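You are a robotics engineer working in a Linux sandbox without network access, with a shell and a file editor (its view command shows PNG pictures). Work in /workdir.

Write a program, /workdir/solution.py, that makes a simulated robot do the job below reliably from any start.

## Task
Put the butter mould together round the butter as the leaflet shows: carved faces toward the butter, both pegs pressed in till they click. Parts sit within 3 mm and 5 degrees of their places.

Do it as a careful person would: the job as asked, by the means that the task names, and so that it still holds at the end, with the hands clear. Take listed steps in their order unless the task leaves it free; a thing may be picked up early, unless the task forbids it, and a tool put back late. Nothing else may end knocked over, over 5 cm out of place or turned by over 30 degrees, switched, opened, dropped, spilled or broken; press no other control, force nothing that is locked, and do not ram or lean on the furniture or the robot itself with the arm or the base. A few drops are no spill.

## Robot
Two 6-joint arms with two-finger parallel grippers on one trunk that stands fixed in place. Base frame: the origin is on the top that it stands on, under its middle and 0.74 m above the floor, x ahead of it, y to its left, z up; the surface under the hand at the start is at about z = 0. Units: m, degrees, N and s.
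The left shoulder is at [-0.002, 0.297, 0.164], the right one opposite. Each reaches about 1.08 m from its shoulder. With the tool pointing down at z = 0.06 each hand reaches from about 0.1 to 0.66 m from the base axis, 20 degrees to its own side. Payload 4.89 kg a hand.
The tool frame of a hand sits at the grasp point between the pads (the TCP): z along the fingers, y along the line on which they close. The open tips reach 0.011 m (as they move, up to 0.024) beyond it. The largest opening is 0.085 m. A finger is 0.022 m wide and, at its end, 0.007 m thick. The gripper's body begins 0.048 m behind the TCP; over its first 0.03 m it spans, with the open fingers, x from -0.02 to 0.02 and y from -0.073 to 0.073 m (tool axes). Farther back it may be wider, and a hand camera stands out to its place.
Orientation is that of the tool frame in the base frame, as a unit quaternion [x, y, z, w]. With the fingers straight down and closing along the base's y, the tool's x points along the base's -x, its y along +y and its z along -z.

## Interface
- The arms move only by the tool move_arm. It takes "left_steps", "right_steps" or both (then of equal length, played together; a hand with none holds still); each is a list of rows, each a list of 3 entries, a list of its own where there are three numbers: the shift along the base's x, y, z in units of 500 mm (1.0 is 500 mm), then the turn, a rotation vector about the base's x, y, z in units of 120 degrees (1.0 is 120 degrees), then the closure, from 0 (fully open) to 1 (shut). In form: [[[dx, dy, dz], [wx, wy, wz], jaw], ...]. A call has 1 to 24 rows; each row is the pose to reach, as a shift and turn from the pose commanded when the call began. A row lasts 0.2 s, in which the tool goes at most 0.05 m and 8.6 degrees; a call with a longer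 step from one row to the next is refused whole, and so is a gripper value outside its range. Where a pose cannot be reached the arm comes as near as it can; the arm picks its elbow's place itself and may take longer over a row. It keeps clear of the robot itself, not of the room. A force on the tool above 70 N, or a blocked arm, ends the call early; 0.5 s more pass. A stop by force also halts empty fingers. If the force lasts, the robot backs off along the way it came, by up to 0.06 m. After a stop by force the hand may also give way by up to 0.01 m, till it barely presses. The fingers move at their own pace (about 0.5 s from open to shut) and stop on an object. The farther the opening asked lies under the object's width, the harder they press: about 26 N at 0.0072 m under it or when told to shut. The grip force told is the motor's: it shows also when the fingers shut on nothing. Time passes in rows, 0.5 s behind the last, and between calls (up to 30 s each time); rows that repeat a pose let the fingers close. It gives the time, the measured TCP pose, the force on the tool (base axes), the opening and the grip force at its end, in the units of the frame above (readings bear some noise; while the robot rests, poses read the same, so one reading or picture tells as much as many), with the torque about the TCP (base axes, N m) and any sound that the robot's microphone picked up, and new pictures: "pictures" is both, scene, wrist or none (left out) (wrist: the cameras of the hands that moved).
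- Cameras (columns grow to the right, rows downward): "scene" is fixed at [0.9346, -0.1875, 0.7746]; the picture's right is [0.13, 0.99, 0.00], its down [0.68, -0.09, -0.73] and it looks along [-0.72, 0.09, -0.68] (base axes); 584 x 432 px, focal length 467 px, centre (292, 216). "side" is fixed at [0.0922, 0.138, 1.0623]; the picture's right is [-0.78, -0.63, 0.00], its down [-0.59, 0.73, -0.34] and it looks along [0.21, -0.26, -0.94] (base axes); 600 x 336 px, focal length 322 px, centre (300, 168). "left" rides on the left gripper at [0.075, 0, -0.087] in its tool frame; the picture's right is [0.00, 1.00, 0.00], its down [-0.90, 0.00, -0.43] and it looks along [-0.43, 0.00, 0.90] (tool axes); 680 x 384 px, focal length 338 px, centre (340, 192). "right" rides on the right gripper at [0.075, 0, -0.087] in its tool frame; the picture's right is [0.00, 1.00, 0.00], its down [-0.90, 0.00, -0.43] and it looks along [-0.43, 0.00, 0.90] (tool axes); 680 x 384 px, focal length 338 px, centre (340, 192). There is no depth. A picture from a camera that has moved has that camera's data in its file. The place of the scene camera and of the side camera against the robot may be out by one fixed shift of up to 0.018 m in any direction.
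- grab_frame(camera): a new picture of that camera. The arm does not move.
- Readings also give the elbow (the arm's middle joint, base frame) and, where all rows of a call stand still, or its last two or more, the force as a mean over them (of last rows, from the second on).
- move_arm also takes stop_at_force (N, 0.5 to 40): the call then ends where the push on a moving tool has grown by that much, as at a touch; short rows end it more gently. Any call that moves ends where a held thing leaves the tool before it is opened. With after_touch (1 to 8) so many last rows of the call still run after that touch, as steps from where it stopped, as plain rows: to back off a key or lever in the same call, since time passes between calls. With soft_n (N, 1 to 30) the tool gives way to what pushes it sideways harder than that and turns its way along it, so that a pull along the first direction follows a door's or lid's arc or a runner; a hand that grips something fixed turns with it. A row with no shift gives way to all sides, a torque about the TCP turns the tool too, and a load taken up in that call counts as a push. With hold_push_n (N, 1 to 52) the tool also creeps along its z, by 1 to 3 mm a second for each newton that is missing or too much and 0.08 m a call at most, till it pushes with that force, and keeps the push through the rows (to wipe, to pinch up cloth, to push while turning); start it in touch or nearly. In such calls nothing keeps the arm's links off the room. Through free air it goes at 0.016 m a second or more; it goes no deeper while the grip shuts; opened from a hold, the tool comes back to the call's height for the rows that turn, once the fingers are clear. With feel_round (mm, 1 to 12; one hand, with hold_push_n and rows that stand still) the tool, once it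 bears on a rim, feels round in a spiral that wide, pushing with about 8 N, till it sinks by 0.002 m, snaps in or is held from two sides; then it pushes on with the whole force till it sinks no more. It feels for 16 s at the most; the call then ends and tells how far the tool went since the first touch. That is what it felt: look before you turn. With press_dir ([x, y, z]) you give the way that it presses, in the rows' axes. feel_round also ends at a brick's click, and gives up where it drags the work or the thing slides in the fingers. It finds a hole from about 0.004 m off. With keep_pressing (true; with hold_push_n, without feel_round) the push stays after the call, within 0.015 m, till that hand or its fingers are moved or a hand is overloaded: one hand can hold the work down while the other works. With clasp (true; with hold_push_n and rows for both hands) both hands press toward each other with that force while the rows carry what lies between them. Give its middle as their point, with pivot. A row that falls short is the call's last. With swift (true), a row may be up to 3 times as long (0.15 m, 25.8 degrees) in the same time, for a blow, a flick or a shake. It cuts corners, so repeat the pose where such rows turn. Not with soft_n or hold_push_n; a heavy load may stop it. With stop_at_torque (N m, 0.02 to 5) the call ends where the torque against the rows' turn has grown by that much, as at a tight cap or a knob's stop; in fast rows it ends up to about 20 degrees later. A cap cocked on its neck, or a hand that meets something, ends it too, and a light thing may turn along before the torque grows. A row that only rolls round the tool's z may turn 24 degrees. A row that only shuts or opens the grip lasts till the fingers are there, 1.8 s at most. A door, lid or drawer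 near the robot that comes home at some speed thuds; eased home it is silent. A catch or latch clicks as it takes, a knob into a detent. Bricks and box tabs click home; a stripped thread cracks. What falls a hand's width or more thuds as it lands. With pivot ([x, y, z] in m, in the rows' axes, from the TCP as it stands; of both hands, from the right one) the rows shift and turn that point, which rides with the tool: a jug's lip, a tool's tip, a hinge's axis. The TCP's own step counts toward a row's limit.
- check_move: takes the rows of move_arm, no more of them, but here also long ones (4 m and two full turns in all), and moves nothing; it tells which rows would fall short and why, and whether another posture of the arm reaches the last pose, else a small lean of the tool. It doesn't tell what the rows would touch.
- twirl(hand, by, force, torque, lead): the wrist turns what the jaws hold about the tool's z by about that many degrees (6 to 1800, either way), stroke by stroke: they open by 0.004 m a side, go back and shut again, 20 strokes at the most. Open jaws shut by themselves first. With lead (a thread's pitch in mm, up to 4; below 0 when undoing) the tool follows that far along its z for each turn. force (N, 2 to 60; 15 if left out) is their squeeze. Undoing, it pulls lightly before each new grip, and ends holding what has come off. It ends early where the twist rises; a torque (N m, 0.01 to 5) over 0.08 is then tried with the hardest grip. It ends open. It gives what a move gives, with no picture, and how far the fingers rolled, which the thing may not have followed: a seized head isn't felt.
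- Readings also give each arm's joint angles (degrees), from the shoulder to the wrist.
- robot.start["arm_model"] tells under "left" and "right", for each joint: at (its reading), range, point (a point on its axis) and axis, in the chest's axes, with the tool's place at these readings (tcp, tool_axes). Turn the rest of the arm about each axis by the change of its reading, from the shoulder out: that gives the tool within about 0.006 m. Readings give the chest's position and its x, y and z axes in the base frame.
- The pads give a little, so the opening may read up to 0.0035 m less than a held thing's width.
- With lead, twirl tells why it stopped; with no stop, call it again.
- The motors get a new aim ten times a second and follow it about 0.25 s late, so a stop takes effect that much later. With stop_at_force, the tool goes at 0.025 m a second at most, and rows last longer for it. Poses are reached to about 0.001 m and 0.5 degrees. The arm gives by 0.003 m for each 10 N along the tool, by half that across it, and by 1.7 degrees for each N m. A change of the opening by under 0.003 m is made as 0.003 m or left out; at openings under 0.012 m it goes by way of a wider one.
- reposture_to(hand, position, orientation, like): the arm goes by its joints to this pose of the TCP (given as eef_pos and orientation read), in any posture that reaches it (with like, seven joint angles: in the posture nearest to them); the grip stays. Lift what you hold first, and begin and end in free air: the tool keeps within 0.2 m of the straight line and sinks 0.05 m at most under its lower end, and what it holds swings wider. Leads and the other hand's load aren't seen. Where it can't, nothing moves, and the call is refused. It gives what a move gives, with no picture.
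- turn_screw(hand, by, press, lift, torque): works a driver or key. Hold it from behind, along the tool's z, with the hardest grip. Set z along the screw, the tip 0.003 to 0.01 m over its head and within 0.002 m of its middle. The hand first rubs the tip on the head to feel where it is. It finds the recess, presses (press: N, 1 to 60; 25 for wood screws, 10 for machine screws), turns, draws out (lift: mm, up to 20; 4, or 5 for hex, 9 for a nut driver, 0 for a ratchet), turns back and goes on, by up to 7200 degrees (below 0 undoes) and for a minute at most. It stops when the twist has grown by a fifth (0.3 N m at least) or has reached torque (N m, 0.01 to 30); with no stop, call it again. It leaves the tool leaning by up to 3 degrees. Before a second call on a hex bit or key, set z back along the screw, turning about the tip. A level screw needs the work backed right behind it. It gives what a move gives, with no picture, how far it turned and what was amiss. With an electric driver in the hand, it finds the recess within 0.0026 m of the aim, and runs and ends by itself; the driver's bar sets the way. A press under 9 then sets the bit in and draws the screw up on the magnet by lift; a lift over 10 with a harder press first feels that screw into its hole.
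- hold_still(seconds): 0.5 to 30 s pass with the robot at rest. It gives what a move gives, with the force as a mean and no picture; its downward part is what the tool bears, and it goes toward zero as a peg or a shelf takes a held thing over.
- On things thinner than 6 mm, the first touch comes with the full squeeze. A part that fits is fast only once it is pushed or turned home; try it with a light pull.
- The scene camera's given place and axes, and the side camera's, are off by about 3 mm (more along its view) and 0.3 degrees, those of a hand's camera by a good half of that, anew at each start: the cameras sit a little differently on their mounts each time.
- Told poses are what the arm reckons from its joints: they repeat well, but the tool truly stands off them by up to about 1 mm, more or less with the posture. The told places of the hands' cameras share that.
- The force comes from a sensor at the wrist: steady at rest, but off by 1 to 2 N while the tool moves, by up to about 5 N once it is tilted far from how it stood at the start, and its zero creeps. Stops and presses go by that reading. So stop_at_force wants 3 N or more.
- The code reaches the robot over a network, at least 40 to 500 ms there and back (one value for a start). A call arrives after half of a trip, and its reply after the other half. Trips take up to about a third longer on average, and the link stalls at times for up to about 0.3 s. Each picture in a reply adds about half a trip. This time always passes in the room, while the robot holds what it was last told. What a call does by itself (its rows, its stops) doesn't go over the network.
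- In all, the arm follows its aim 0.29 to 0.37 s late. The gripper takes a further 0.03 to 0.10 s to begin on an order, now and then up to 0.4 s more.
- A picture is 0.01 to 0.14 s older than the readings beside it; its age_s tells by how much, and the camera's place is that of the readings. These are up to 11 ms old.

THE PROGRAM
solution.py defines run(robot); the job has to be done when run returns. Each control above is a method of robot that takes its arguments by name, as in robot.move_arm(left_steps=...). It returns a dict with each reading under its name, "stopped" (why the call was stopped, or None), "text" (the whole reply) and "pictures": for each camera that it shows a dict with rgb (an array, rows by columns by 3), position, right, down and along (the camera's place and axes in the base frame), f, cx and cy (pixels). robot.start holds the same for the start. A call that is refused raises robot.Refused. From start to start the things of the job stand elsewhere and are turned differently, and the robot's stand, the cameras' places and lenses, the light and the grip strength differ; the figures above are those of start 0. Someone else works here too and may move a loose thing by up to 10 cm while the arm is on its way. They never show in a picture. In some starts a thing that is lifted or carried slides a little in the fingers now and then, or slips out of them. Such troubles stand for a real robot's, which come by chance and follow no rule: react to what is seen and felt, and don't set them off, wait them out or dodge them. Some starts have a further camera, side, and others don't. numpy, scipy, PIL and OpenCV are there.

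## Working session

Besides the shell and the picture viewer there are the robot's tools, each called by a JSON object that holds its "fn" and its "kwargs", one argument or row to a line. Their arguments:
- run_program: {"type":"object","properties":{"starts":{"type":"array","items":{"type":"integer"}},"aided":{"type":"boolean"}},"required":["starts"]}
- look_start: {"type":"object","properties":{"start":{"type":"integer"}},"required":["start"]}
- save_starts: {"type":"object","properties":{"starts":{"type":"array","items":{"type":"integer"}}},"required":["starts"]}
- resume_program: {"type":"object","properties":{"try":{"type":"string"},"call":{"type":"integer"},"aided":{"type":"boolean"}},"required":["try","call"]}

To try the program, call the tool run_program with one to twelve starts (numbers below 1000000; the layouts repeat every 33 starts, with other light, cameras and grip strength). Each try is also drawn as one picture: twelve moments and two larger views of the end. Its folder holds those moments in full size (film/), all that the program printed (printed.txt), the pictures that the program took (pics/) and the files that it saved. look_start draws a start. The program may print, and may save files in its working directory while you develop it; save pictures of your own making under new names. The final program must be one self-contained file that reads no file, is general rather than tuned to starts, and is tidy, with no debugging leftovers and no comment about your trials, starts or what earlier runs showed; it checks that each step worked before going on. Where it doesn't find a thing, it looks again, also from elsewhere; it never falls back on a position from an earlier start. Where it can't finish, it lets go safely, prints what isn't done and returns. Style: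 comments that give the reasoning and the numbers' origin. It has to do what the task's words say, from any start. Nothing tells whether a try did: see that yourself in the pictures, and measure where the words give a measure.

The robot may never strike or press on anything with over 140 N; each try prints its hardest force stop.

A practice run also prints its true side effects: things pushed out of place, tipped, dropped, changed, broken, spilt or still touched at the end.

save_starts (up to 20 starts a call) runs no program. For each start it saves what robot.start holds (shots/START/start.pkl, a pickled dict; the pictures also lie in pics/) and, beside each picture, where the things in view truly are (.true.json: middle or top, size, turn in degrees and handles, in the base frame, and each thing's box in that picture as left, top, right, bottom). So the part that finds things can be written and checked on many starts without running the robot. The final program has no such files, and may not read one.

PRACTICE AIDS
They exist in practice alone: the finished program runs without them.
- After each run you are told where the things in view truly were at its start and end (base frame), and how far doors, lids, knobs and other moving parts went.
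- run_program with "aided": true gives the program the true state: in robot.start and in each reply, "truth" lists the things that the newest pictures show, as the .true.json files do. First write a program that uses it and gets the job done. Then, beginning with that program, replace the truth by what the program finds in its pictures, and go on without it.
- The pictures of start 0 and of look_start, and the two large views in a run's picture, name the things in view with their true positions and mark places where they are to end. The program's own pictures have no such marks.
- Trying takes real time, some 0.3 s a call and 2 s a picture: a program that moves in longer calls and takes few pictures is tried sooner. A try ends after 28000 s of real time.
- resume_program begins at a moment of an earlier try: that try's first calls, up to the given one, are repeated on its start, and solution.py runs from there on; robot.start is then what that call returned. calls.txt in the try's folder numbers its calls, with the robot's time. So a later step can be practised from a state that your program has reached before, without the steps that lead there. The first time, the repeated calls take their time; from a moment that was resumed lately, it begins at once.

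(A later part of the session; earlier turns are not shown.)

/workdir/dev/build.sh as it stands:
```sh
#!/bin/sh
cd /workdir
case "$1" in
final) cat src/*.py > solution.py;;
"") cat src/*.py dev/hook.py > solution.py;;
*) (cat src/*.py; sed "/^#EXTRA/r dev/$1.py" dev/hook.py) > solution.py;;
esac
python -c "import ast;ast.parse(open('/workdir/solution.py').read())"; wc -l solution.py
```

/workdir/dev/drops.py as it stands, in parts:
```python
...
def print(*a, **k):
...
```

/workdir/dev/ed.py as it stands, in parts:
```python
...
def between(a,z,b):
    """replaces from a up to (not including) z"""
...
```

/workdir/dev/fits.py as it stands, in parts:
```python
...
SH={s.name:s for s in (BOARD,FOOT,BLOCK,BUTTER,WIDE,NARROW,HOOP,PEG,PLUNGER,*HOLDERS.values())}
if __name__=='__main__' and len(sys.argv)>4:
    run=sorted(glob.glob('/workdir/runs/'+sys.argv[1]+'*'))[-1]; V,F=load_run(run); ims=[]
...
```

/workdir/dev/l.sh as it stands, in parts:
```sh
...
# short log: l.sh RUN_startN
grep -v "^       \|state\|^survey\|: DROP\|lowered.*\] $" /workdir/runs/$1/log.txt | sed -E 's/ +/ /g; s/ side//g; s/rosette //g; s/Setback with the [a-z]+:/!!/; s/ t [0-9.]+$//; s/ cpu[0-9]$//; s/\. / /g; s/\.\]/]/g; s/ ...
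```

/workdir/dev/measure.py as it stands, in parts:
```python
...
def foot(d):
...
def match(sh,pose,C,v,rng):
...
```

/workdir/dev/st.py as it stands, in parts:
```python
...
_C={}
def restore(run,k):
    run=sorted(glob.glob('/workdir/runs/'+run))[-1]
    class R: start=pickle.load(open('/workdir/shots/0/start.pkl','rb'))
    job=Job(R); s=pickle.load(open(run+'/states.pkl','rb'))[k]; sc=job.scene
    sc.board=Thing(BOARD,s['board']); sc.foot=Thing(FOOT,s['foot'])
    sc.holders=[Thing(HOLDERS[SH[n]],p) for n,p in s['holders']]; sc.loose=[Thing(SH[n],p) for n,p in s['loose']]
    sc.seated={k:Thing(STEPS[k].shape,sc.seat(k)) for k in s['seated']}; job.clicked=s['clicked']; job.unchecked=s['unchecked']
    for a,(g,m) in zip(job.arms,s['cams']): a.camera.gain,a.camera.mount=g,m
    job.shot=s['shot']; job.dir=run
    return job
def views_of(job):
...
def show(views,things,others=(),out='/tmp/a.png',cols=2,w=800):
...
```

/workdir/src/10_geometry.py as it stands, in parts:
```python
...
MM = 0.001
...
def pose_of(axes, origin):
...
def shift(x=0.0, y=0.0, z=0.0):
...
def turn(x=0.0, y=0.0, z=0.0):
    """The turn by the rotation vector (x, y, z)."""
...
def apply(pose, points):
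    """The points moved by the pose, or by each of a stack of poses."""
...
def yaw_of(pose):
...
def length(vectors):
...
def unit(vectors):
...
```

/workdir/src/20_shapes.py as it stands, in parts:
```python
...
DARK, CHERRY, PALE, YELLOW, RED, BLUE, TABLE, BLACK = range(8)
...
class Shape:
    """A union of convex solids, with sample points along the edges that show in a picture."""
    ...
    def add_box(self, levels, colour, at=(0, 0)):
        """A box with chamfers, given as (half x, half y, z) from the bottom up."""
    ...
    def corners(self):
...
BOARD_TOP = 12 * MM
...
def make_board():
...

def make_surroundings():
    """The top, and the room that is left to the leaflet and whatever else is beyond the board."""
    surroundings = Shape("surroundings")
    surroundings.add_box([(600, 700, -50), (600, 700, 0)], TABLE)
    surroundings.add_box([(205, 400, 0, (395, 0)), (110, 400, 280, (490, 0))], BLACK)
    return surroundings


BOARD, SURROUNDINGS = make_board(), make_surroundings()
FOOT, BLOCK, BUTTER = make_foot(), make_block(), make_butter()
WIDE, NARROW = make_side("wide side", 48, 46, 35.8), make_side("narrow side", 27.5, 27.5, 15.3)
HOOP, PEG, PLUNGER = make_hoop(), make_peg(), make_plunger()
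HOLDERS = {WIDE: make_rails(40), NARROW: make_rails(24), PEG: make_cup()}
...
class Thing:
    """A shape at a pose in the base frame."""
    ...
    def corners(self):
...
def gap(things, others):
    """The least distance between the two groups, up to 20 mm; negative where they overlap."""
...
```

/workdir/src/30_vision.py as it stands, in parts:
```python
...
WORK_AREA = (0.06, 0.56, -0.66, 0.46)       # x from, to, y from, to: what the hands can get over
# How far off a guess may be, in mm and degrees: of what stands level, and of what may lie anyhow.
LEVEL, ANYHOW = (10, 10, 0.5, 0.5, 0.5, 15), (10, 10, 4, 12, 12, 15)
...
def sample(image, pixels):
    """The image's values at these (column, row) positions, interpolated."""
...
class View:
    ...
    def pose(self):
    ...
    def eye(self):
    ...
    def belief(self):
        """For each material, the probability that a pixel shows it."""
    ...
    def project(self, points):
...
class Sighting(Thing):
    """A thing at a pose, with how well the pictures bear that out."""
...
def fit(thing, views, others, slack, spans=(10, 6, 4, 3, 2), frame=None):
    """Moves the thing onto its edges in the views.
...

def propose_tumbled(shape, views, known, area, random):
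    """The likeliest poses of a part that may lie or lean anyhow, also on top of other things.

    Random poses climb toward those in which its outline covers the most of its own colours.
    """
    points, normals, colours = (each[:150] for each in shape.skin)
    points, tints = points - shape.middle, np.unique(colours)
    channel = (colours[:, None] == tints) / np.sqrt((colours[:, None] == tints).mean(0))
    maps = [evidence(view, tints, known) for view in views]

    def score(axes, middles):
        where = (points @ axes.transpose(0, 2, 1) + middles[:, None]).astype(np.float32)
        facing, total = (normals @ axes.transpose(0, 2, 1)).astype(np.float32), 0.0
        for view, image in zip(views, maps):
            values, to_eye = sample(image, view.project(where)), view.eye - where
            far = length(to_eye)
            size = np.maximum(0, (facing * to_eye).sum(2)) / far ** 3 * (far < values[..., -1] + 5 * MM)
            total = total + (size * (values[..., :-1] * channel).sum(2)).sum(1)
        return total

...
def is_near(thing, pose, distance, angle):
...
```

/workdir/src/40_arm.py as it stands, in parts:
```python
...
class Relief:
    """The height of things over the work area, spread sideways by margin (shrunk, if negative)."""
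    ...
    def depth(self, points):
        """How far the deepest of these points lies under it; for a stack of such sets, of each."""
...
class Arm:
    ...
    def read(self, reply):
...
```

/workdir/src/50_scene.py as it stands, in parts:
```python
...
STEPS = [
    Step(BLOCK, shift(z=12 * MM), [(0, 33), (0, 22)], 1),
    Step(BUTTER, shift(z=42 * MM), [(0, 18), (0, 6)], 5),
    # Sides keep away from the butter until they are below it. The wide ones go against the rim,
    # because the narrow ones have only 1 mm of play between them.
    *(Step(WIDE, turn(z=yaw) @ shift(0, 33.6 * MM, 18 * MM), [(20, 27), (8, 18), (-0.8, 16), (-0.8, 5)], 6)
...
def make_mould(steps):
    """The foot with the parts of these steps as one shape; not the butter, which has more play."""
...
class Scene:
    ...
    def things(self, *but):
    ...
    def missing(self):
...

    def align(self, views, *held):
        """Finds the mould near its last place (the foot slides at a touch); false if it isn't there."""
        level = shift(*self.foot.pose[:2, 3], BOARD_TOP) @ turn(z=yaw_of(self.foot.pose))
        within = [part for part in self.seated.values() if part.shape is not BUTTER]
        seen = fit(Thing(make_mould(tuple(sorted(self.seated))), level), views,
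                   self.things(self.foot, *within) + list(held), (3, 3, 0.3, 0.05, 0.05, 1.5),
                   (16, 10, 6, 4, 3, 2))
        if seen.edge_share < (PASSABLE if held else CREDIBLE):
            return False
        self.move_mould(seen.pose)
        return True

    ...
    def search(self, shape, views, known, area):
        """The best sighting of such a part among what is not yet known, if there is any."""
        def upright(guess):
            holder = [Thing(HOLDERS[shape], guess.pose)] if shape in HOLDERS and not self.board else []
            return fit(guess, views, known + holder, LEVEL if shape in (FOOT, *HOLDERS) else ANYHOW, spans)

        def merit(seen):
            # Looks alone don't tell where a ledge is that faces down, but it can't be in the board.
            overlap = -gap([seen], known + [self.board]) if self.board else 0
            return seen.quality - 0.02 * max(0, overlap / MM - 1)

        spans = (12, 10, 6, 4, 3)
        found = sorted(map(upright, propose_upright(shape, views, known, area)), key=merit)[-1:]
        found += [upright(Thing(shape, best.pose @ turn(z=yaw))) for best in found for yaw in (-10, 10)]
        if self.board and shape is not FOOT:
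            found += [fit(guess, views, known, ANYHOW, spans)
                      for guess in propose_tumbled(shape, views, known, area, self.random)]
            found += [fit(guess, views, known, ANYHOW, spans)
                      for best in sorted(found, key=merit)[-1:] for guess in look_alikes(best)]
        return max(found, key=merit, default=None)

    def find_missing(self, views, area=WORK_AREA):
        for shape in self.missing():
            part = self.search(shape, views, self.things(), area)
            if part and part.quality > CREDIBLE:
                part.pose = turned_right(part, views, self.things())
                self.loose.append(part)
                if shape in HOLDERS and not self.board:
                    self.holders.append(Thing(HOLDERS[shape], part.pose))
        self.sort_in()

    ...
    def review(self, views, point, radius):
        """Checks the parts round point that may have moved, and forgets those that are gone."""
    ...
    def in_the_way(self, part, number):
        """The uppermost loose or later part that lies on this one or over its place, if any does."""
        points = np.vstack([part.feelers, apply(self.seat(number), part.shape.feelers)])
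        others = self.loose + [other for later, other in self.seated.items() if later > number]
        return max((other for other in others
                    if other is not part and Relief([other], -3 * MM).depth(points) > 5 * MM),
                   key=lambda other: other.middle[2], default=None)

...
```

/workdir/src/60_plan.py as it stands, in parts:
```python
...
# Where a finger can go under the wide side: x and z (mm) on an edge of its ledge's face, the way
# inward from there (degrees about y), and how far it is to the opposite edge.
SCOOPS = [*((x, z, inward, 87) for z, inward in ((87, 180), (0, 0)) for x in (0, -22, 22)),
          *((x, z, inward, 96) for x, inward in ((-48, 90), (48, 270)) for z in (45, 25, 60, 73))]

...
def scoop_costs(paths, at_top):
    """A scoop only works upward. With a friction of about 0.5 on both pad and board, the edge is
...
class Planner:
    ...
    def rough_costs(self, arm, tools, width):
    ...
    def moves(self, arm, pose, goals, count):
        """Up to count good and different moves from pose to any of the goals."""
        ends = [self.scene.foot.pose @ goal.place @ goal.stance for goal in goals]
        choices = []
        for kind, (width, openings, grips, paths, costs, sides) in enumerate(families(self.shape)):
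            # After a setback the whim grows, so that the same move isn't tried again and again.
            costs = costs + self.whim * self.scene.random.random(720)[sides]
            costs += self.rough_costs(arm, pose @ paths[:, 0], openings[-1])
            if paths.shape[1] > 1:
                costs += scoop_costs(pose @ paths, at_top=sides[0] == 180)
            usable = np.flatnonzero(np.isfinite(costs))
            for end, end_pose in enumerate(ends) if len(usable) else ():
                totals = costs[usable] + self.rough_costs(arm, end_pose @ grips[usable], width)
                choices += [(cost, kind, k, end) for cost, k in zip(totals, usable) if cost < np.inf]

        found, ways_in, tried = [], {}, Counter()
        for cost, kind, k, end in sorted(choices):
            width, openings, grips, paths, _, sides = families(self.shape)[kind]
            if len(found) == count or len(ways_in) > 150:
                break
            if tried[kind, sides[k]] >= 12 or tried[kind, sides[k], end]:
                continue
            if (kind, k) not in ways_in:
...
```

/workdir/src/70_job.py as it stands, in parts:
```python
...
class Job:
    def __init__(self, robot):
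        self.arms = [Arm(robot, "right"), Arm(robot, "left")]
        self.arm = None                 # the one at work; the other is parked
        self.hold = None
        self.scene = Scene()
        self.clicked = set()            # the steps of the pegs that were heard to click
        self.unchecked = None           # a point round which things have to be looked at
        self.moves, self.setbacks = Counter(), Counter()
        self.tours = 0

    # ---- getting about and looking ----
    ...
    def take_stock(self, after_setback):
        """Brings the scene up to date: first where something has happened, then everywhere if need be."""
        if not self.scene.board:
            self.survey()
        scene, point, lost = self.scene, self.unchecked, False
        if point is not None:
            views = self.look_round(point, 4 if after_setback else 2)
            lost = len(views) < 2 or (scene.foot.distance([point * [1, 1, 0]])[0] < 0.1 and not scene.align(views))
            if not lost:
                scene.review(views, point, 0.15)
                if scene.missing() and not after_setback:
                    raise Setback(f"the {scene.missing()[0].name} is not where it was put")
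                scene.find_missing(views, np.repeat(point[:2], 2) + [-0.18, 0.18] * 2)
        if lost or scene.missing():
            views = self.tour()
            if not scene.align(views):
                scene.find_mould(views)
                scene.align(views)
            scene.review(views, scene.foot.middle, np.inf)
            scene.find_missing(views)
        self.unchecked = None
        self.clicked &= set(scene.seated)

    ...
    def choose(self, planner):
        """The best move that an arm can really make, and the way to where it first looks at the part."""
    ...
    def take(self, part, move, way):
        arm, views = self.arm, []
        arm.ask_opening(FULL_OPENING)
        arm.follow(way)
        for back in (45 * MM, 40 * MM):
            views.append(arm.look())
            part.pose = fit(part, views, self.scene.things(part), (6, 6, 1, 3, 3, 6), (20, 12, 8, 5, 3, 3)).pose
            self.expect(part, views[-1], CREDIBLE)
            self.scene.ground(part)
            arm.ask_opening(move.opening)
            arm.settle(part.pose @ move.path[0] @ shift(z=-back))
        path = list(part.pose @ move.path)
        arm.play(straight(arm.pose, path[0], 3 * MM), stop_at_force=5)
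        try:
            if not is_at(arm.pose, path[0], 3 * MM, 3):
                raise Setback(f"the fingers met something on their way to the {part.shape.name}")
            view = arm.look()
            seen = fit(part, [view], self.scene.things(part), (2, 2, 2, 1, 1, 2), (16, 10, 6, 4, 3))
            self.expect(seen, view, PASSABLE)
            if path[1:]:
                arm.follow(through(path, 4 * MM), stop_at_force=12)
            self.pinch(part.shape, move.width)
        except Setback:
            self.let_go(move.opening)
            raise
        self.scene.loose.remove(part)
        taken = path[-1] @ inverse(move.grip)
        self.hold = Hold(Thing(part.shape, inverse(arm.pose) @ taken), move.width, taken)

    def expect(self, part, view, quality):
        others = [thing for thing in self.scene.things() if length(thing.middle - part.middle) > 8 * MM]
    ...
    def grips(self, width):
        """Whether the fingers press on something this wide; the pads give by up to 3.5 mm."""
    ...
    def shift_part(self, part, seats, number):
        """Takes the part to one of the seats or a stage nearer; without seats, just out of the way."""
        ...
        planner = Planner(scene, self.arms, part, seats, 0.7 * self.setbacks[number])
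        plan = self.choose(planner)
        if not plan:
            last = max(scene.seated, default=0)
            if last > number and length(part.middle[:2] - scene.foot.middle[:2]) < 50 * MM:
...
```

```bash
cd /workdir; cat > dev/srch.py <<'EOF'
# regression test of Scene.search on all recorded drops: srch.py [name filter] [seeds]
exec(open('/workdir/dev/st.py').read())
import re
def cases(pattern):
    for run in sorted(glob.glob('/workdir/runs/0*')):
        if os.path.basename(run)<'017' or not os.path.exists(run+'/states.pkl') or not os.path.exists(run+'/log.txt'): continue
        st=None; done=set()
        for l in open(run+'/log.txt'):
            m=re.match(r'\s+state (\d+)',l)
            if m: st=int(m[1])
            m=re.match(r'\s+search (.*) v(\d+)-(\d+)',l)
            if m and st is not None and re.search(pattern,m[1]+' '+os.path.basename(run)) and m[1]!='foot': yield os.path.basename(run),st,m[1],int(m[2]),int(m[3])
def setup(run,st,name,a,b):
    job=restore(run,st); V,F=views_of(job); sc=job.scene
    for k in list(_C):
        if k!=job.dir: del _C[k]
    f=[f for f in F if f[0]=='search' and f[1]==name and f[4]==list(range(a,b+1))][0]
    known=[Thing(SH[n],p) for n,p in f[5] if n not in('rails','cup')]+sc.holders
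    area=WORK_AREA if b-a>4 else np.repeat(job.unchecked[:2],2)+[-0.18,0.18]*2
    T=[np.array(t['centre']) for v in V[a:b+1] for t in (v.truth or []) if NAMES.get(t['name']) is SH[name]]
    return job,V[a:b+1],known,area,Thing(SH[name],f[3]),T
if __name__=='__main__' and len(sys.argv)>1:
    for c in cases(sys.argv[1]):
        job,views,known,area,old,T=setup(*c); out=[]; t=time.time()
        for seed in range(int(sys.argv[2])):
            job.scene.random=np.random.default_rng(seed); r=job.scene.search(old.shape,views,known,area)
            out.append(f"q{r.quality:.2f}/{min([length(r.middle-x) for x in T] or [0])/MM:.0f}{'=' if is_near(r,old.pose,4*MM,8) else '?'}" if r else 'none')
        print(*c,*out,f'{(time.time()-t)/len(out):.0f}s',flush=True)
EOF
python dev/srch.py peg 4
```

```text
017_start0 35 peg 137 140 q0.90/1= q0.91/1= q0.91/1= q0.90/1= 3s
017_start4 41 peg 147 150 q0.89/1= q0.89/1= q0.89/1= q0.89/1= 2s
021_start2 27 peg 106 109 q0.76/2= q0.75/2= q0.76/2= q0.75/2= 3s
021_start2 34 peg 129 132 q0.84/1= q0.84/1= q0.84/1= q0.84/1= 3s
021_start2 36 peg 136 139 q0.84/2= q0.84/2= q0.84/2= q0.84/2= 2s
021_start3 37 peg 139 142 q0.44/71? q0.53/50? q0.61/53? q0.56/49? 3s
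021_start3 37 peg 143 152 q0.61/52? q0.69/60? q0.64/54= q0.61/58= 7s
021_start5 31 peg 118 121 q0.77/2? q0.77/2? q0.77/2? q0.33/52? 3s
021_start5 31 peg 122 131 q0.28/56? q0.73/1= q0.37/47? q0.34/34? 7s
```

```bash
cd /workdir; (python dev/srch.py . 2 > /tmp/base.txt 2>&1 &) ; cat > /tmp/t.py <<'EOF'
exec(open('/workdir/dev/srch.py').read())
np.set_printoptions(precision=2)
for c,up in ((('021_start3',37,'peg',139,142),(0.4,0.9,0.17)),(('021_start5',31,'peg',118,121),(-.79,-.61,.06))):
    job,views,known,area,old,T=setup(*c)
    mid=min(T,key=lambda x:x[2]); up=unit(np.array(up)); x=unit(np.cross(up,(0,0,1)))
    g=Thing(PEG,pose_of(np.c_[x,np.cross(up,x),up],mid)@shift(*-PEG.middle))
    r=fit(g,views,known,ANYHOW,(12,10,6,4,3)); print(r.quality,r.edge_share,r.colour_share,r.pose[:3,2],(r.middle-mid)/MM)
    for v in views:
        px=v.project(apply(r.pose,np.array([(0,0,z) for z in (10,30,50,70,92)])*MM))
        print([np.round(sample(v.belief[k],px),2) for k in (PALE,RED,DARK,CHERRY)])
    for t in propose_tumbled(PEG,views,known,area,np.random.default_rng(3)): print(t.middle/MM,t.pose[:3,2])
EOF
python /tmp/t.py
```

```text
0.7772582091734003 0.7772582091734003 0.7078726440526532 [0.38 0.9  0.22] [1.17 0.78 0.85]
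[array([0.09, 0.55, 0.56, 0.63, 0.  ], dtype=float32), array([0., 0., 0., 0., 1.], dtype=float32), array([0.2 , 0.1 , 0.1 , 0.11, 0.  ], dtype=float32), array([0.09, 0.07, 0.1 , 0.09, 0.  ], dtype=float32)]
[array([0.37, 0.  , 0.  , 0.  , 0.11], dtype=float32), array([0.  , 0.07, 0.  , 0.32, 0.  ], dtype=float32), array([0.16, 0.  , 0.32, 0.  , 0.  ], dtype=float32), array([0.22, 0.92, 0.67, 0.68, 0.  ], dtype=float32)]
[array([0.26, 0.91, 0.95, 0.99, 0.  ], dtype=float32), array([0., 0., 0., 0., 1.], dtype=float32), array([0.09, 0.01, 0.  , 0.  , 0.  ], dtype=float32), array([0.05, 0.01, 0.02, 0.01, 0.  ], dtype=float32)]
[array([0.07, 0.28, 0.83, 0.12, 0.  ], dtype=float32), array([0.  , 0.  , 0.  , 0.  , 0.99], dtype=float32), array([0.07, 0.02, 0.  , 0.07, 0.  ], dtype=float32), array([0.03, 0.01, 0.01, 0.04, 0.  ], dtype=float32)]
[ 367.16 -208.83   -0.8 ] [ 0.34 -0.1   0.94]
[ 392.72 -197.3     0.84] [-0.29 -0.37  0.88]
[ 364.02 -183.2    16.  ] [ 0.39 -0.74  0.54]
[ 348.67 -200.43   15.37] [ 0.78 -0.31  0.55]
0.0365177390106121 0.18122898958945347 0.14105037701383324 [-0.97 -0.23  0.11] [-2.23 -1.47  2.38]
[array([0.  , 0.88, 0.68, 0.  , 0.  ], dtype=float32), array([1., 0., 0., 0., 0.], dtype=float32), array([0.  , 0.02, 0.01, 0.02, 0.  ], dtype=float32), array([0.  , 0.07, 0.01, 0.  , 0.  ], dtype=float32)]
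[array([0.  , 0.36, 0.  , 0.  , 0.  ], dtype=float32), array([1.  , 0.  , 0.53, 0.01, 0.  ], dtype=float32), array([0.  , 0.4 , 0.  , 0.01, 0.  ], dtype=float32), array([0.  , 0.11, 0.46, 0.01, 0.  ], dtype=float32)]
[array([0.  , 0.95, 0.91, 0.91, 0.  ], dtype=float32), array([1., 0., 0., 0., 0.], dtype=float32), array([0.  , 0.01, 0.01, 0.01, 0.  ], dtype=float32), array([0.  , 0.03, 0.01, 0.01, 0.  ], dtype=float32)]
[array([0.  , 0.63, 0.6 , 0.  , 0.  ], dtype=float32), array([1., 0., 0., 0., 0.], dtype=float32), array([0.  , 0.09, 0.03, 0.  , 0.  ], dtype=float32), array([0.  , 0.16, 0.07, 0.  , 0.  ], dtype=float32)]
[ 432.06 -263.44  -18.47] [ 0.17 -0.06  0.98]
[ 452.2  -261.26  -17.14] [-0.3  -0.1   0.95]
[ 456.09 -281.27  -13.67] [-0.38  0.37  0.85]
[ 421.14 -280.8   -11.55] [0.42 0.35 0.84]
[ 469.29 -263.54   -6.44] [-0.72 -0.04  0.69]
```

```bash
cd /workdir; sleep 200; wc -l /tmp/base.txt; grep -c . /tmp/base.txt; grep "?\|none" /tmp/base.txt; pgrep -f srch.py
```

```text
77 /tmp/base.txt
77
017_start4 1 rosette block 13 16 q0.91/1? q0.91/1= 2s
020_start1 18 rosette block 73 76 q0.85/2? q0.85/2= 2s
020_start2 14 rosette block 58 61 q0.82/2? q0.61/8? 2s
020_start2 18 rosette block 70 73 q0.96/2? q0.96/2= 2s
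020_start3 9 rosette block 40 43 q0.79/4? q0.74/4= 2s
020_start5 1 rosette block 13 16 q0.90/2? q0.90/2? 2s
020_start5 17 rosette block 69 72 q0.76/4? q0.75/4= 2s
6052
```

```bash
cd /workdir; cat > /tmp/e.py <<'EOF'
import sys; sys.path.insert(0,'/workdir/dev'); from ed import *
rep('''def propose_tumbled(shape, views, known, area, random):
    """The likeliest poses of a part that may lie or lean anyhow, also on top of other things.

    Random poses climb toward those in which its outline covers the most of its own colours.
    """''','''def propose_tumbled(shape, views, known, area, relief, random):
    """The likeliest poses of a part that may lie or lean anyhow, also on top of other things.

    Random poses climb toward those in which its outline covers the most of its own colours. What
    is hidden counts neither way, unless it would be buried in the relief of the known things.
    """''')
rep('''        for view, image in zip(views, maps):
            values, to_eye = sample(image, view.project(where)), view.eye - where
            far = length(to_eye)
            size = np.maximum(0, (facing * to_eye).sum(2)) / far ** 3 * (far < values[..., -1] + 5 * MM)
            total = total + (size * (values[..., :-1] * channel).sum(2)).sum(1)
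''','''        buried = relief.depth(where[:, :, None]) > 3 * MM
        for view, image in zip(views, maps):
            values, to_eye = sample(image, view.project(where)), view.eye - where
            far = length(to_eye)
            gain = np.where(far < values[..., -1] + 5 * MM, (values[..., :-1] * channel).sum(2), -0.6 * buried)
            total = total + (gain * np.maximum(0, (facing * to_eye).sum(2)) / far ** 3).sum(1)
''')
rep('''        if self.board and shape is not FOOT:
            found += [fit(guess, views, known, ANYHOW, spans)
                      for guess in propose_tumbled(shape, views, known, area, self.random)]
''','''        if self.board and shape is not FOOT:
            relief = Relief(known + [self.board], -3 * MM)
            found += [fit(guess, views, known, ANYHOW, spans)
                      for guess in propose_tumbled(shape, views, known, area, relief, self.random)]
''')
# merit as a method, used for accepting too
rep('''        def merit(seen):
            # Looks alone don't tell where a ledge is that faces down, but it can't be in the board.
            overlap = -gap([seen], known + [self.board]) if self.board else 0
            return seen.quality - 0.02 * max(0, overlap / MM - 1)

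        spans = (12, 10, 6, 4, 3)
''','''        def overlap(seen):
            return -gap([seen], known + [self.board, Thing(TOP, self.board.pose)]) if self.board else 0

        def merit(seen):
            # Looks alone don't tell where a ledge is that faces down, but it can't be in the board.
            return seen.quality - 0.02 * max(0, overlap(seen) / MM - 1)

        spans = (12, 10, 6, 4, 3)
''')
rep('''        return max(found, key=merit, default=None)
''','''        # A peg in its cup or in the mould overlaps by 14 mm, as the models have no holes.
        return max((seen for seen in found if overlap(seen) < 16 * MM), key=merit, default=None)
''')
between('def make_surroundings():','FOOT, BLOCK, BUTTER =','''def make_top():
    top = Shape("top")
    top.add_box([(600, 700, -80), (600, 700, 0)], TABLE)
    return top


def make_surroundings():
    """The top, and the room that is left to the leaflet and whatever else is beyond the board."""
    surroundings = make_top()
    surroundings.add_box([(205, 400, 0, (395, 0)), (110, 400, 280, (490, 0))], BLACK)
    return surroundings


BOARD, TOP, SURROUNDINGS = make_board(), make_top(), make_surroundings()
''')
# in_the_way: only points above the top count
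rep('''        others = self.loose + [other for later, other in self.seated.items() if later > number]
''','''        points[:, 2] = np.maximum(0, points[:, 2])       # the bare top covers nothing
        others = self.loose + [other for later, other in self.seated.items() if later > number]
''')
# scoops
rep('''for z in (45, 25, 60, 73))]''','''for z in (15, 30, 80))]''')
rep('''# inward from there (degrees about y), and how far it is to the opposite edge.''','''# inward from there (degrees about y), and how far it is to the opposite edge. The pads stay 9 mm
# from the ledge, as the part shifts on them.''')
rep('''            if paths.shape[1] > 1:
                costs += scoop_costs(pose @ paths, at_top=sides[0] == 180)
''','''            if paths.shape[1] > 1:
                costs += scoop_costs(pose @ paths, at_top=sides[0] == 180)
''')
rep('''            for end, end_pose in enumerate(ends) if len(usable) else ():
                totals = costs[usable] + self.rough_costs(arm, end_pose @ grips[usable], width)
                choices += [(cost, kind, k, end) for cost, k in zip(totals, usable) if cost < np.inf]
''','''            for end, end_pose in enumerate(ends):
                # A scooped part may sit 10 mm from where it was meant to, too vaguely for the mould.
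                if len(usable) and not (paths.shape[1] > 1 and goals[end].in_mould):
                    totals = costs[usable] + self.rough_costs(arm, end_pose @ grips[usable], width)
                    choices += [(cost, kind, k, end) for cost, k in zip(totals, usable) if cost < np.inf]
''')
EOF
python /tmp/e.py; sleep 120; pgrep -f srch.py; wc -l /tmp/base.txt; grep "?\|none" /tmp/base.txt | grep -v rosette; python dev/srch.py peg 5
```

```text
Shell command timed out.
Tool interaction exceeded 880.0 seconds.
```

```bash

```

```text
(no output)
```

```bash
cd /workdir; ps aux --sort=-%mem | head -5 | cut -c1-160; free -m; wc -l /tmp/base.txt; tail -3 /tmp/base.txt; grep -c "buried = relief" src/30_vision.py; grep -n "def make_top\|too vaguely" src/*.py
```

```text
USER       PID %CPU %MEM    VSZ   RSS TTY      STAT START   TIME COMMAND
root         1  0.3  0.3  64832 12560 ?        S<Ll 05:26   1:35 /process_api --firecracker-init --addr 0.0.0.0:2024 --max-ws-buffer-size 32768 --block-local-co
agent     6222  0.0  0.1   5392  4272 ?        Ss   12:19   0:00 bash /dev/fd/3
agent     6236  0.0  0.1   7112  4220 ?        R    12:19   0:00 ps aux --sort=-%mem
               total        used        free      shared  buff/cache   available
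Mem:            3984         272        3808          13          55        3712
Swap:              0           0           0
99 /tmp/base.txt
021_start5 25 narrow side 99 102 q0.87/1= q0.86/1= 3s
021_start5 31 peg 118 121 q0.77/2? q0.77/2? 3s
021_start5 31 peg 122 131 q0.28/56? q0.73/1= 13s
1
src/20_shapes.py:241:def make_top():
src/60_plan.py:154:                # A scooped part may sit 10 mm from where it was meant to, too vaguely for the mould.
```

```bash
cd /workdir
python - <<'EOF'
s=open('/workdir/dev/srch.py').read()
s=s.replace("        print(*c,*out,","        [v.__dict__.pop(k,0) for v in views for k in ('belief','tones')]\n        print(*c,*out,")
s=s.replace("    job=restore(run,st); V,F=views_of(job); sc=job.scene\n    for k in list(_C):\n        if k!=job.dir: del _C[k]\n","    job=restore(run,st); sc=job.scene\n    for k in list(_C):\n        if k!=job.dir: del _C[k]\n    V,F=views_of(job)\n")
open('/workdir/dev/srch.py','w').write(s)
EOF
timeout 500 python dev/srch.py peg 5
```

```text
017_start0 35 peg 137 140 q0.91/1= q0.90/1= q0.91/1= q0.90/1= q0.91/1= 3s
017_start4 41 peg 147 150 q0.89/1= q0.89/1= q0.89/1= q0.89/1= q0.89/1= 3s
021_start2 27 peg 106 109 q0.75/2= q0.75/2= q0.75/2= q0.75/2= q0.75/2= 3s
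021_start2 34 peg 129 132 q0.84/1= q0.84/1= q0.84/1= q0.84/1= q0.84/1= 4s
021_start2 36 peg 136 139 q0.84/2= q0.84/2= q0.84/2= q0.84/2= q0.84/2= 3s
021_start3 37 peg 139 142 q0.77/2? q0.77/2? q0.77/2? q0.77/2? q0.78/2? 3s
021_start3 37 peg 143 152 q0.79/2? q0.79/2? q0.80/2? q0.80/2? q0.07/38? 7s
021_start5 31 peg 118 121 q0.76/2? q0.77/2? q0.76/2? q0.77/2? q0.76/2? 3s
021_start5 31 peg 122 131 q0.50/631? q0.06/515? q0.45/631? q0.06/515? q0.22/56? 6s
```

```bash
cd /workdir; cat > /tmp/e.py <<'EOF'
import sys; sys.path.insert(0,'/workdir/dev'); from ed import *
rep('''        # A peg in its cup or in the mould overlaps by 14 mm, as the models have no holes.
        return max((seen for seen in found if overlap(seen) < 16 * MM), key=merit, default=None)
''','''        # A peg in its cup or in the mould overlaps by 9 mm, as the models have no holes.
        return max((seen for seen in found if overlap(seen) < 14 * MM), key=merit, default=None)
''')
rep('''    def find_missing(self, views, area=WORK_AREA):
        for shape in self.missing():
            part = self.search(shape, views, self.things(), area)
''','''    def find_missing(self, views, areas=(WORK_AREA,)):
        for shape in self.missing():
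            found = (self.search(shape, views, self.things(), area) for area in areas)
            part = max(filter(None, found), key=lambda seen: seen.quality, default=None)
''')
rep('''scene.find_missing(views, np.repeat(point[:2], 2) + [-0.18, 0.18] * 2)''','''scene.find_missing(views, [np.repeat(point[:2], 2) + [-0.18, 0.18] * 2])''')
rep('''            scene.review(views, scene.foot.middle, np.inf)
            scene.find_missing(views)
''','''            scene.review(views, scene.foot.middle, np.inf)
            scene.find_missing(views, PATCHES)
''')
rep('''# How far off a guess may be,''','''# Something else of a part's colour can draw a whole search to it, but not one made patch by patch.
PATCHES = [(x, x + 0.25, y, y + 0.28) for x in (0.06, 0.31) for y in (-0.66, -0.38, -0.1, 0.18)]
# How far off a guess may be,''')
EOF
python /tmp/e.py; cat > /tmp/t.py <<'EOF'
sys_argv=1
import sys; sys.argv=['x']
exec(open('/workdir/dev/srch.py').read())
print(gap([Thing(PEG,np.eye(4))],[Thing(HOLDERS[PEG],np.eye(4))]), gap([Thing(PEG,STEPS[7].seat)],[Thing(FOOT,np.eye(4)),Thing(HOOP,STEPS[6].seat)]))
for c in (('021_start3',37,'peg',143,152),('021_start5',31,'peg',122,131)):
    job,views,known,area,old,T=setup(*c); t=time.time()
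    for seed in range(2):
        rs=[job.scene.search(PEG,views,known,a) for a in PATCHES]
        print([f"q{r.quality:.2f}/{min(length(r.middle-x) for x in T)/MM:.0f}" if r else None for r in rs],time.time()-t)
EOF
timeout 500 python /tmp/t.py
```

```text
-0.003233788274194397 -0.004127218116767552
[None, None, None, None, None, 'q0.80/2', 'q0.03/428', None] 34.56638479232788
[None, None, None, None, None, 'q0.79/2', 'q0.03/428', None] 69.59447312355042
[None, None, None, None, None, 'q0.73/1', 'q0.02/311', 'q0.48/631'] 35.21851944923401
[None, None, None, None, None, 'q0.73/1', 'q0.02/311', 'q0.49/630'] 69.94710230827332
```

```bash
cd /workdir; cat > /tmp/e.py <<'EOF'
import sys; sys.path.insert(0,'/workdir/dev'); from ed import *
rep('''overlaps by 9 mm, as the models have no holes.
        return max((seen for seen in found if overlap(seen) < 14 * MM)''','''overlaps by 4 mm, as the models have no holes.
        return max((seen for seen in found if overlap(seen) < 10 * MM)''')
EOF
python /tmp/e.py; cat > /tmp/t.py <<'EOF'
import sys; sys.argv=['x']
exec(open('/workdir/dev/srch.py').read())
job,views,known,area,old,T=setup('021_start5',31,'peg',122,131)
r=job.scene.search(PEG,views,known,PATCHES[-1]); print(r.middle/MM,r.seen,r.edge_share,r.colour_share)
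n=[Sighting(PEG,r.pose,[v],known).seen for v in views]; print(np.round(n))
show([v for v,k in zip(views,n) if k>3][:2],[r],w=600)
EOF
timeout 500 python /tmp/t.py; grep -h "search" runs/0{17,20,21}*/log.txt | sed -E 's/.*search (.*) v.* e([0-9.]+) c([0-9.]+) n([0-9]+).*/\4 \2 \1/' | sort -n | head -12 | tr '\n' ';'
```

```text
[577.2 317.7 170.3] 9.3 0.5043695285768115 0.9812660216194861
[0. 0. 0. 0. 0. 9. 0. 0. 0. 0.]
79 0.74 rosette block;86 0.85 rosette block;90 0.60 peg;99 0.59 peg;124 0.84 butter;154 0.87 narrow side;169 0.92 plunger;175 0.75 rosette block;187 0.96 rosette block;191 0.78 butter;194 0.94 butter;196 0.74 rosette block;
```

View /tmp/a.png

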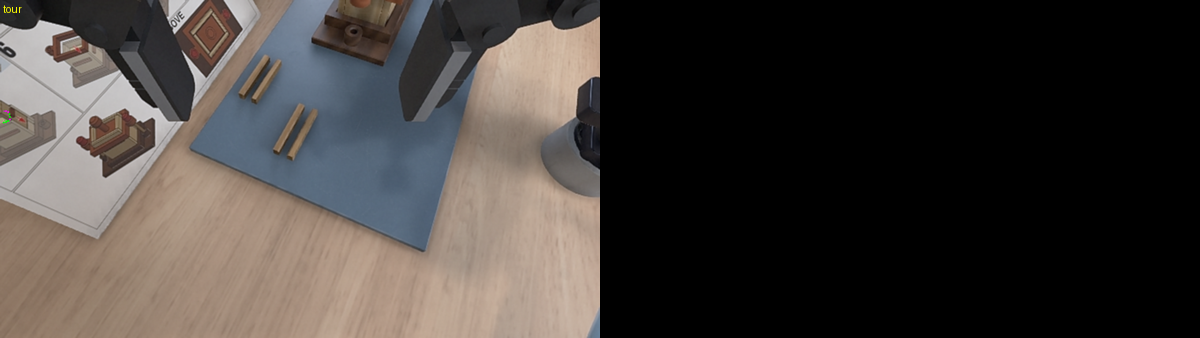

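```bash
cd /workdir; cat > /tmp/e.py <<'EOF'
import sys; sys.path.insert(0,'/workdir/dev'); from ed import *
rep('''        # A peg in its cup or in the mould overlaps by 4 mm, as the models have no holes.
        return max((seen for seen in found if overlap(seen) < 10 * MM), key=merit, default=None)
''','''        # A few edge points also fit a drawing on the leaflet. A peg in its cup or in the mould
        # overlaps by 4 mm, as the models have no holes; much more than that cannot be.
        return max((each for each in found if each.seen > 30 and overlap(each) < 10 * MM),
                   key=merit, default=None)
''')
rep('''        plan = self.choose(planner)
        if not plan:
''','''        # After two failed grips in a row, a part that lies flat is given a new position first.
        stuck = self.misses >= 2 and np.ptp(part.corners[:, 2]) < 30 * MM
        plan = None if stuck else self.choose(planner)
        if not plan:
            self.misses = 0
''')
rep('''            scene.loose.remove(part)
            raise
        clicks = self.arm.clicks
''','''            scene.loose.remove(part)
            self.misses += 1
            raise
        clicks, self.misses = self.arm.clicks, 0
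''')
rep('''        self.tours = 0
''','''        self.tours = self.misses = 0
''')
EOF
python /tmp/e.py; (timeout 560 python dev/srch.py . 1 > /tmp/new.txt 2>&1); wc -l /tmp/new.txt; grep "?\|none" /tmp/new.txt
```

```text
100 /tmp/new.txt
017_start4 1 rosette block 13 16 q0.91/1? 2s
020_start1 18 rosette block 73 76 q0.85/2? 2s
020_start2 14 rosette block 58 61 none 1s
020_start3 9 rosette block 40 43 none 1s
020_start5 7 rosette block 34 37 none 1s
020_start5 17 rosette block 69 72 q0.14/246? 1s
021_start3 37 peg 139 142 q0.77/2? 3s
021_start3 37 peg 143 152 q0.79/2? 7s
021_start5 31 peg 118 121 q0.76/2? 3s
021_start5 31 peg 122 131 q0.05/516? 5s
```

```bash
cd /workdir; cat > /tmp/t.py <<'EOF'
import sys; sys.argv=['x']
exec(open('/workdir/dev/srch.py').read())
for c in (('020_start2',14,'rosette block',58,61),('020_start3',9,'rosette block',40,43),('020_start5',7,'rosette block',34,37),('020_start5',17,'rosette block',69,72)):
    job,views,known,area,old,T=setup(*c); s=Sighting(old.shape,old.pose,views,known)
    print(old.middle/MM,s.seen,s.quality,[(k.shape.name,round(gap([old],[k])/MM,1)) for k in known+[job.scene.board] if gap([old],[k])<0.002])
EOF
timeout 500 python /tmp/t.py
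```

```text
[ 352.8 -135.1   25.2] 79.10000000000002 0.7382392104645028 [('foot', np.float64(-14.5)), ('butter', np.float64(0.3)), ('board', np.float64(-6.3))]
[ 350.7 -134.1   42.6] 195.7 0.7395886385725098 [('foot', np.float64(0.2)), ('butter', np.float64(-4.6))]
[ 350.9 -136.1   40. ] 85.90000000000002 0.8530343725298742 [('foot', np.float64(-0.5)), ('butter', np.float64(-1.9))]
[ 350.7 -135.3   42.4] 175.15000000000003 0.7524750432288586 [('foot', np.float64(-0.5)), ('butter', np.float64(-6.1))]
```

```bash
cd /workdir; cat > /tmp/e.py <<'EOF'
import sys; sys.path.insert(0,'/workdir/dev'); from ed import *
rep('''relief = Relief(known + [self.board], -3 * MM)''','''relief = Relief([self.mould(), self.board], -3 * MM)''')
rep('''    def align(self, views, *held):
        """Finds the mould near its last place (the foot slides at a touch); false if it isn't there."""
        level = shift(*self.foot.pose[:2, 3], BOARD_TOP) @ turn(z=yaw_of(self.foot.pose))
        within = [part for part in self.seated.values() if part.shape is not BUTTER]
        seen = fit(Thing(make_mould(tuple(sorted(self.seated))), level), views,
                   self.things(self.foot, *within) + list(held), (3, 3, 0.3, 0.05, 0.05, 1.5),
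                   (16, 10, 6, 4, 3, 2))
''','''    def mould(self):
        level = shift(*self.foot.pose[:2, 3], BOARD_TOP) @ turn(z=yaw_of(self.foot.pose))
        return Thing(make_mould(tuple(sorted(self.seated))), level)

    def align(self, views, *held):
        """Finds the mould near its last place (the foot slides at a touch); false if it isn't there."""
        within = [part for part in self.seated.values() if part.shape is not BUTTER]
        seen = fit(self.mould(), views, self.things(self.foot, *within) + list(held),
                   (3, 3, 0.3, 0.05, 0.05, 1.5), (16, 10, 6, 4, 3, 2))
''')
rep('''unless it would be buried in the relief of the known things.''','''unless it would be buried in the relief.''')
EOF
python /tmp/e.py; timeout 560 python dev/srch.py "peg|block 020" 1 | grep "?\|none"; dev/build.sh; cp -r src src_bak5
```

```text
020_start1 18 rosette block 73 76 q0.85/2? 2s
020_start2 14 rosette block 58 61 none 2s
020_start2 18 rosette block 70 73 q0.96/2? 2s
020_start5 7 rosette block 34 37 q0.85/2? 2s
021_start3 37 peg 139 142 q0.77/2? 3s
021_start3 37 peg 143 152 q0.79/2? 7s
021_start5 31 peg 118 121 q0.77/2? 3s
021_start5 31 peg 122 131 q0.05/516? 5s
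2001 solution.py
```

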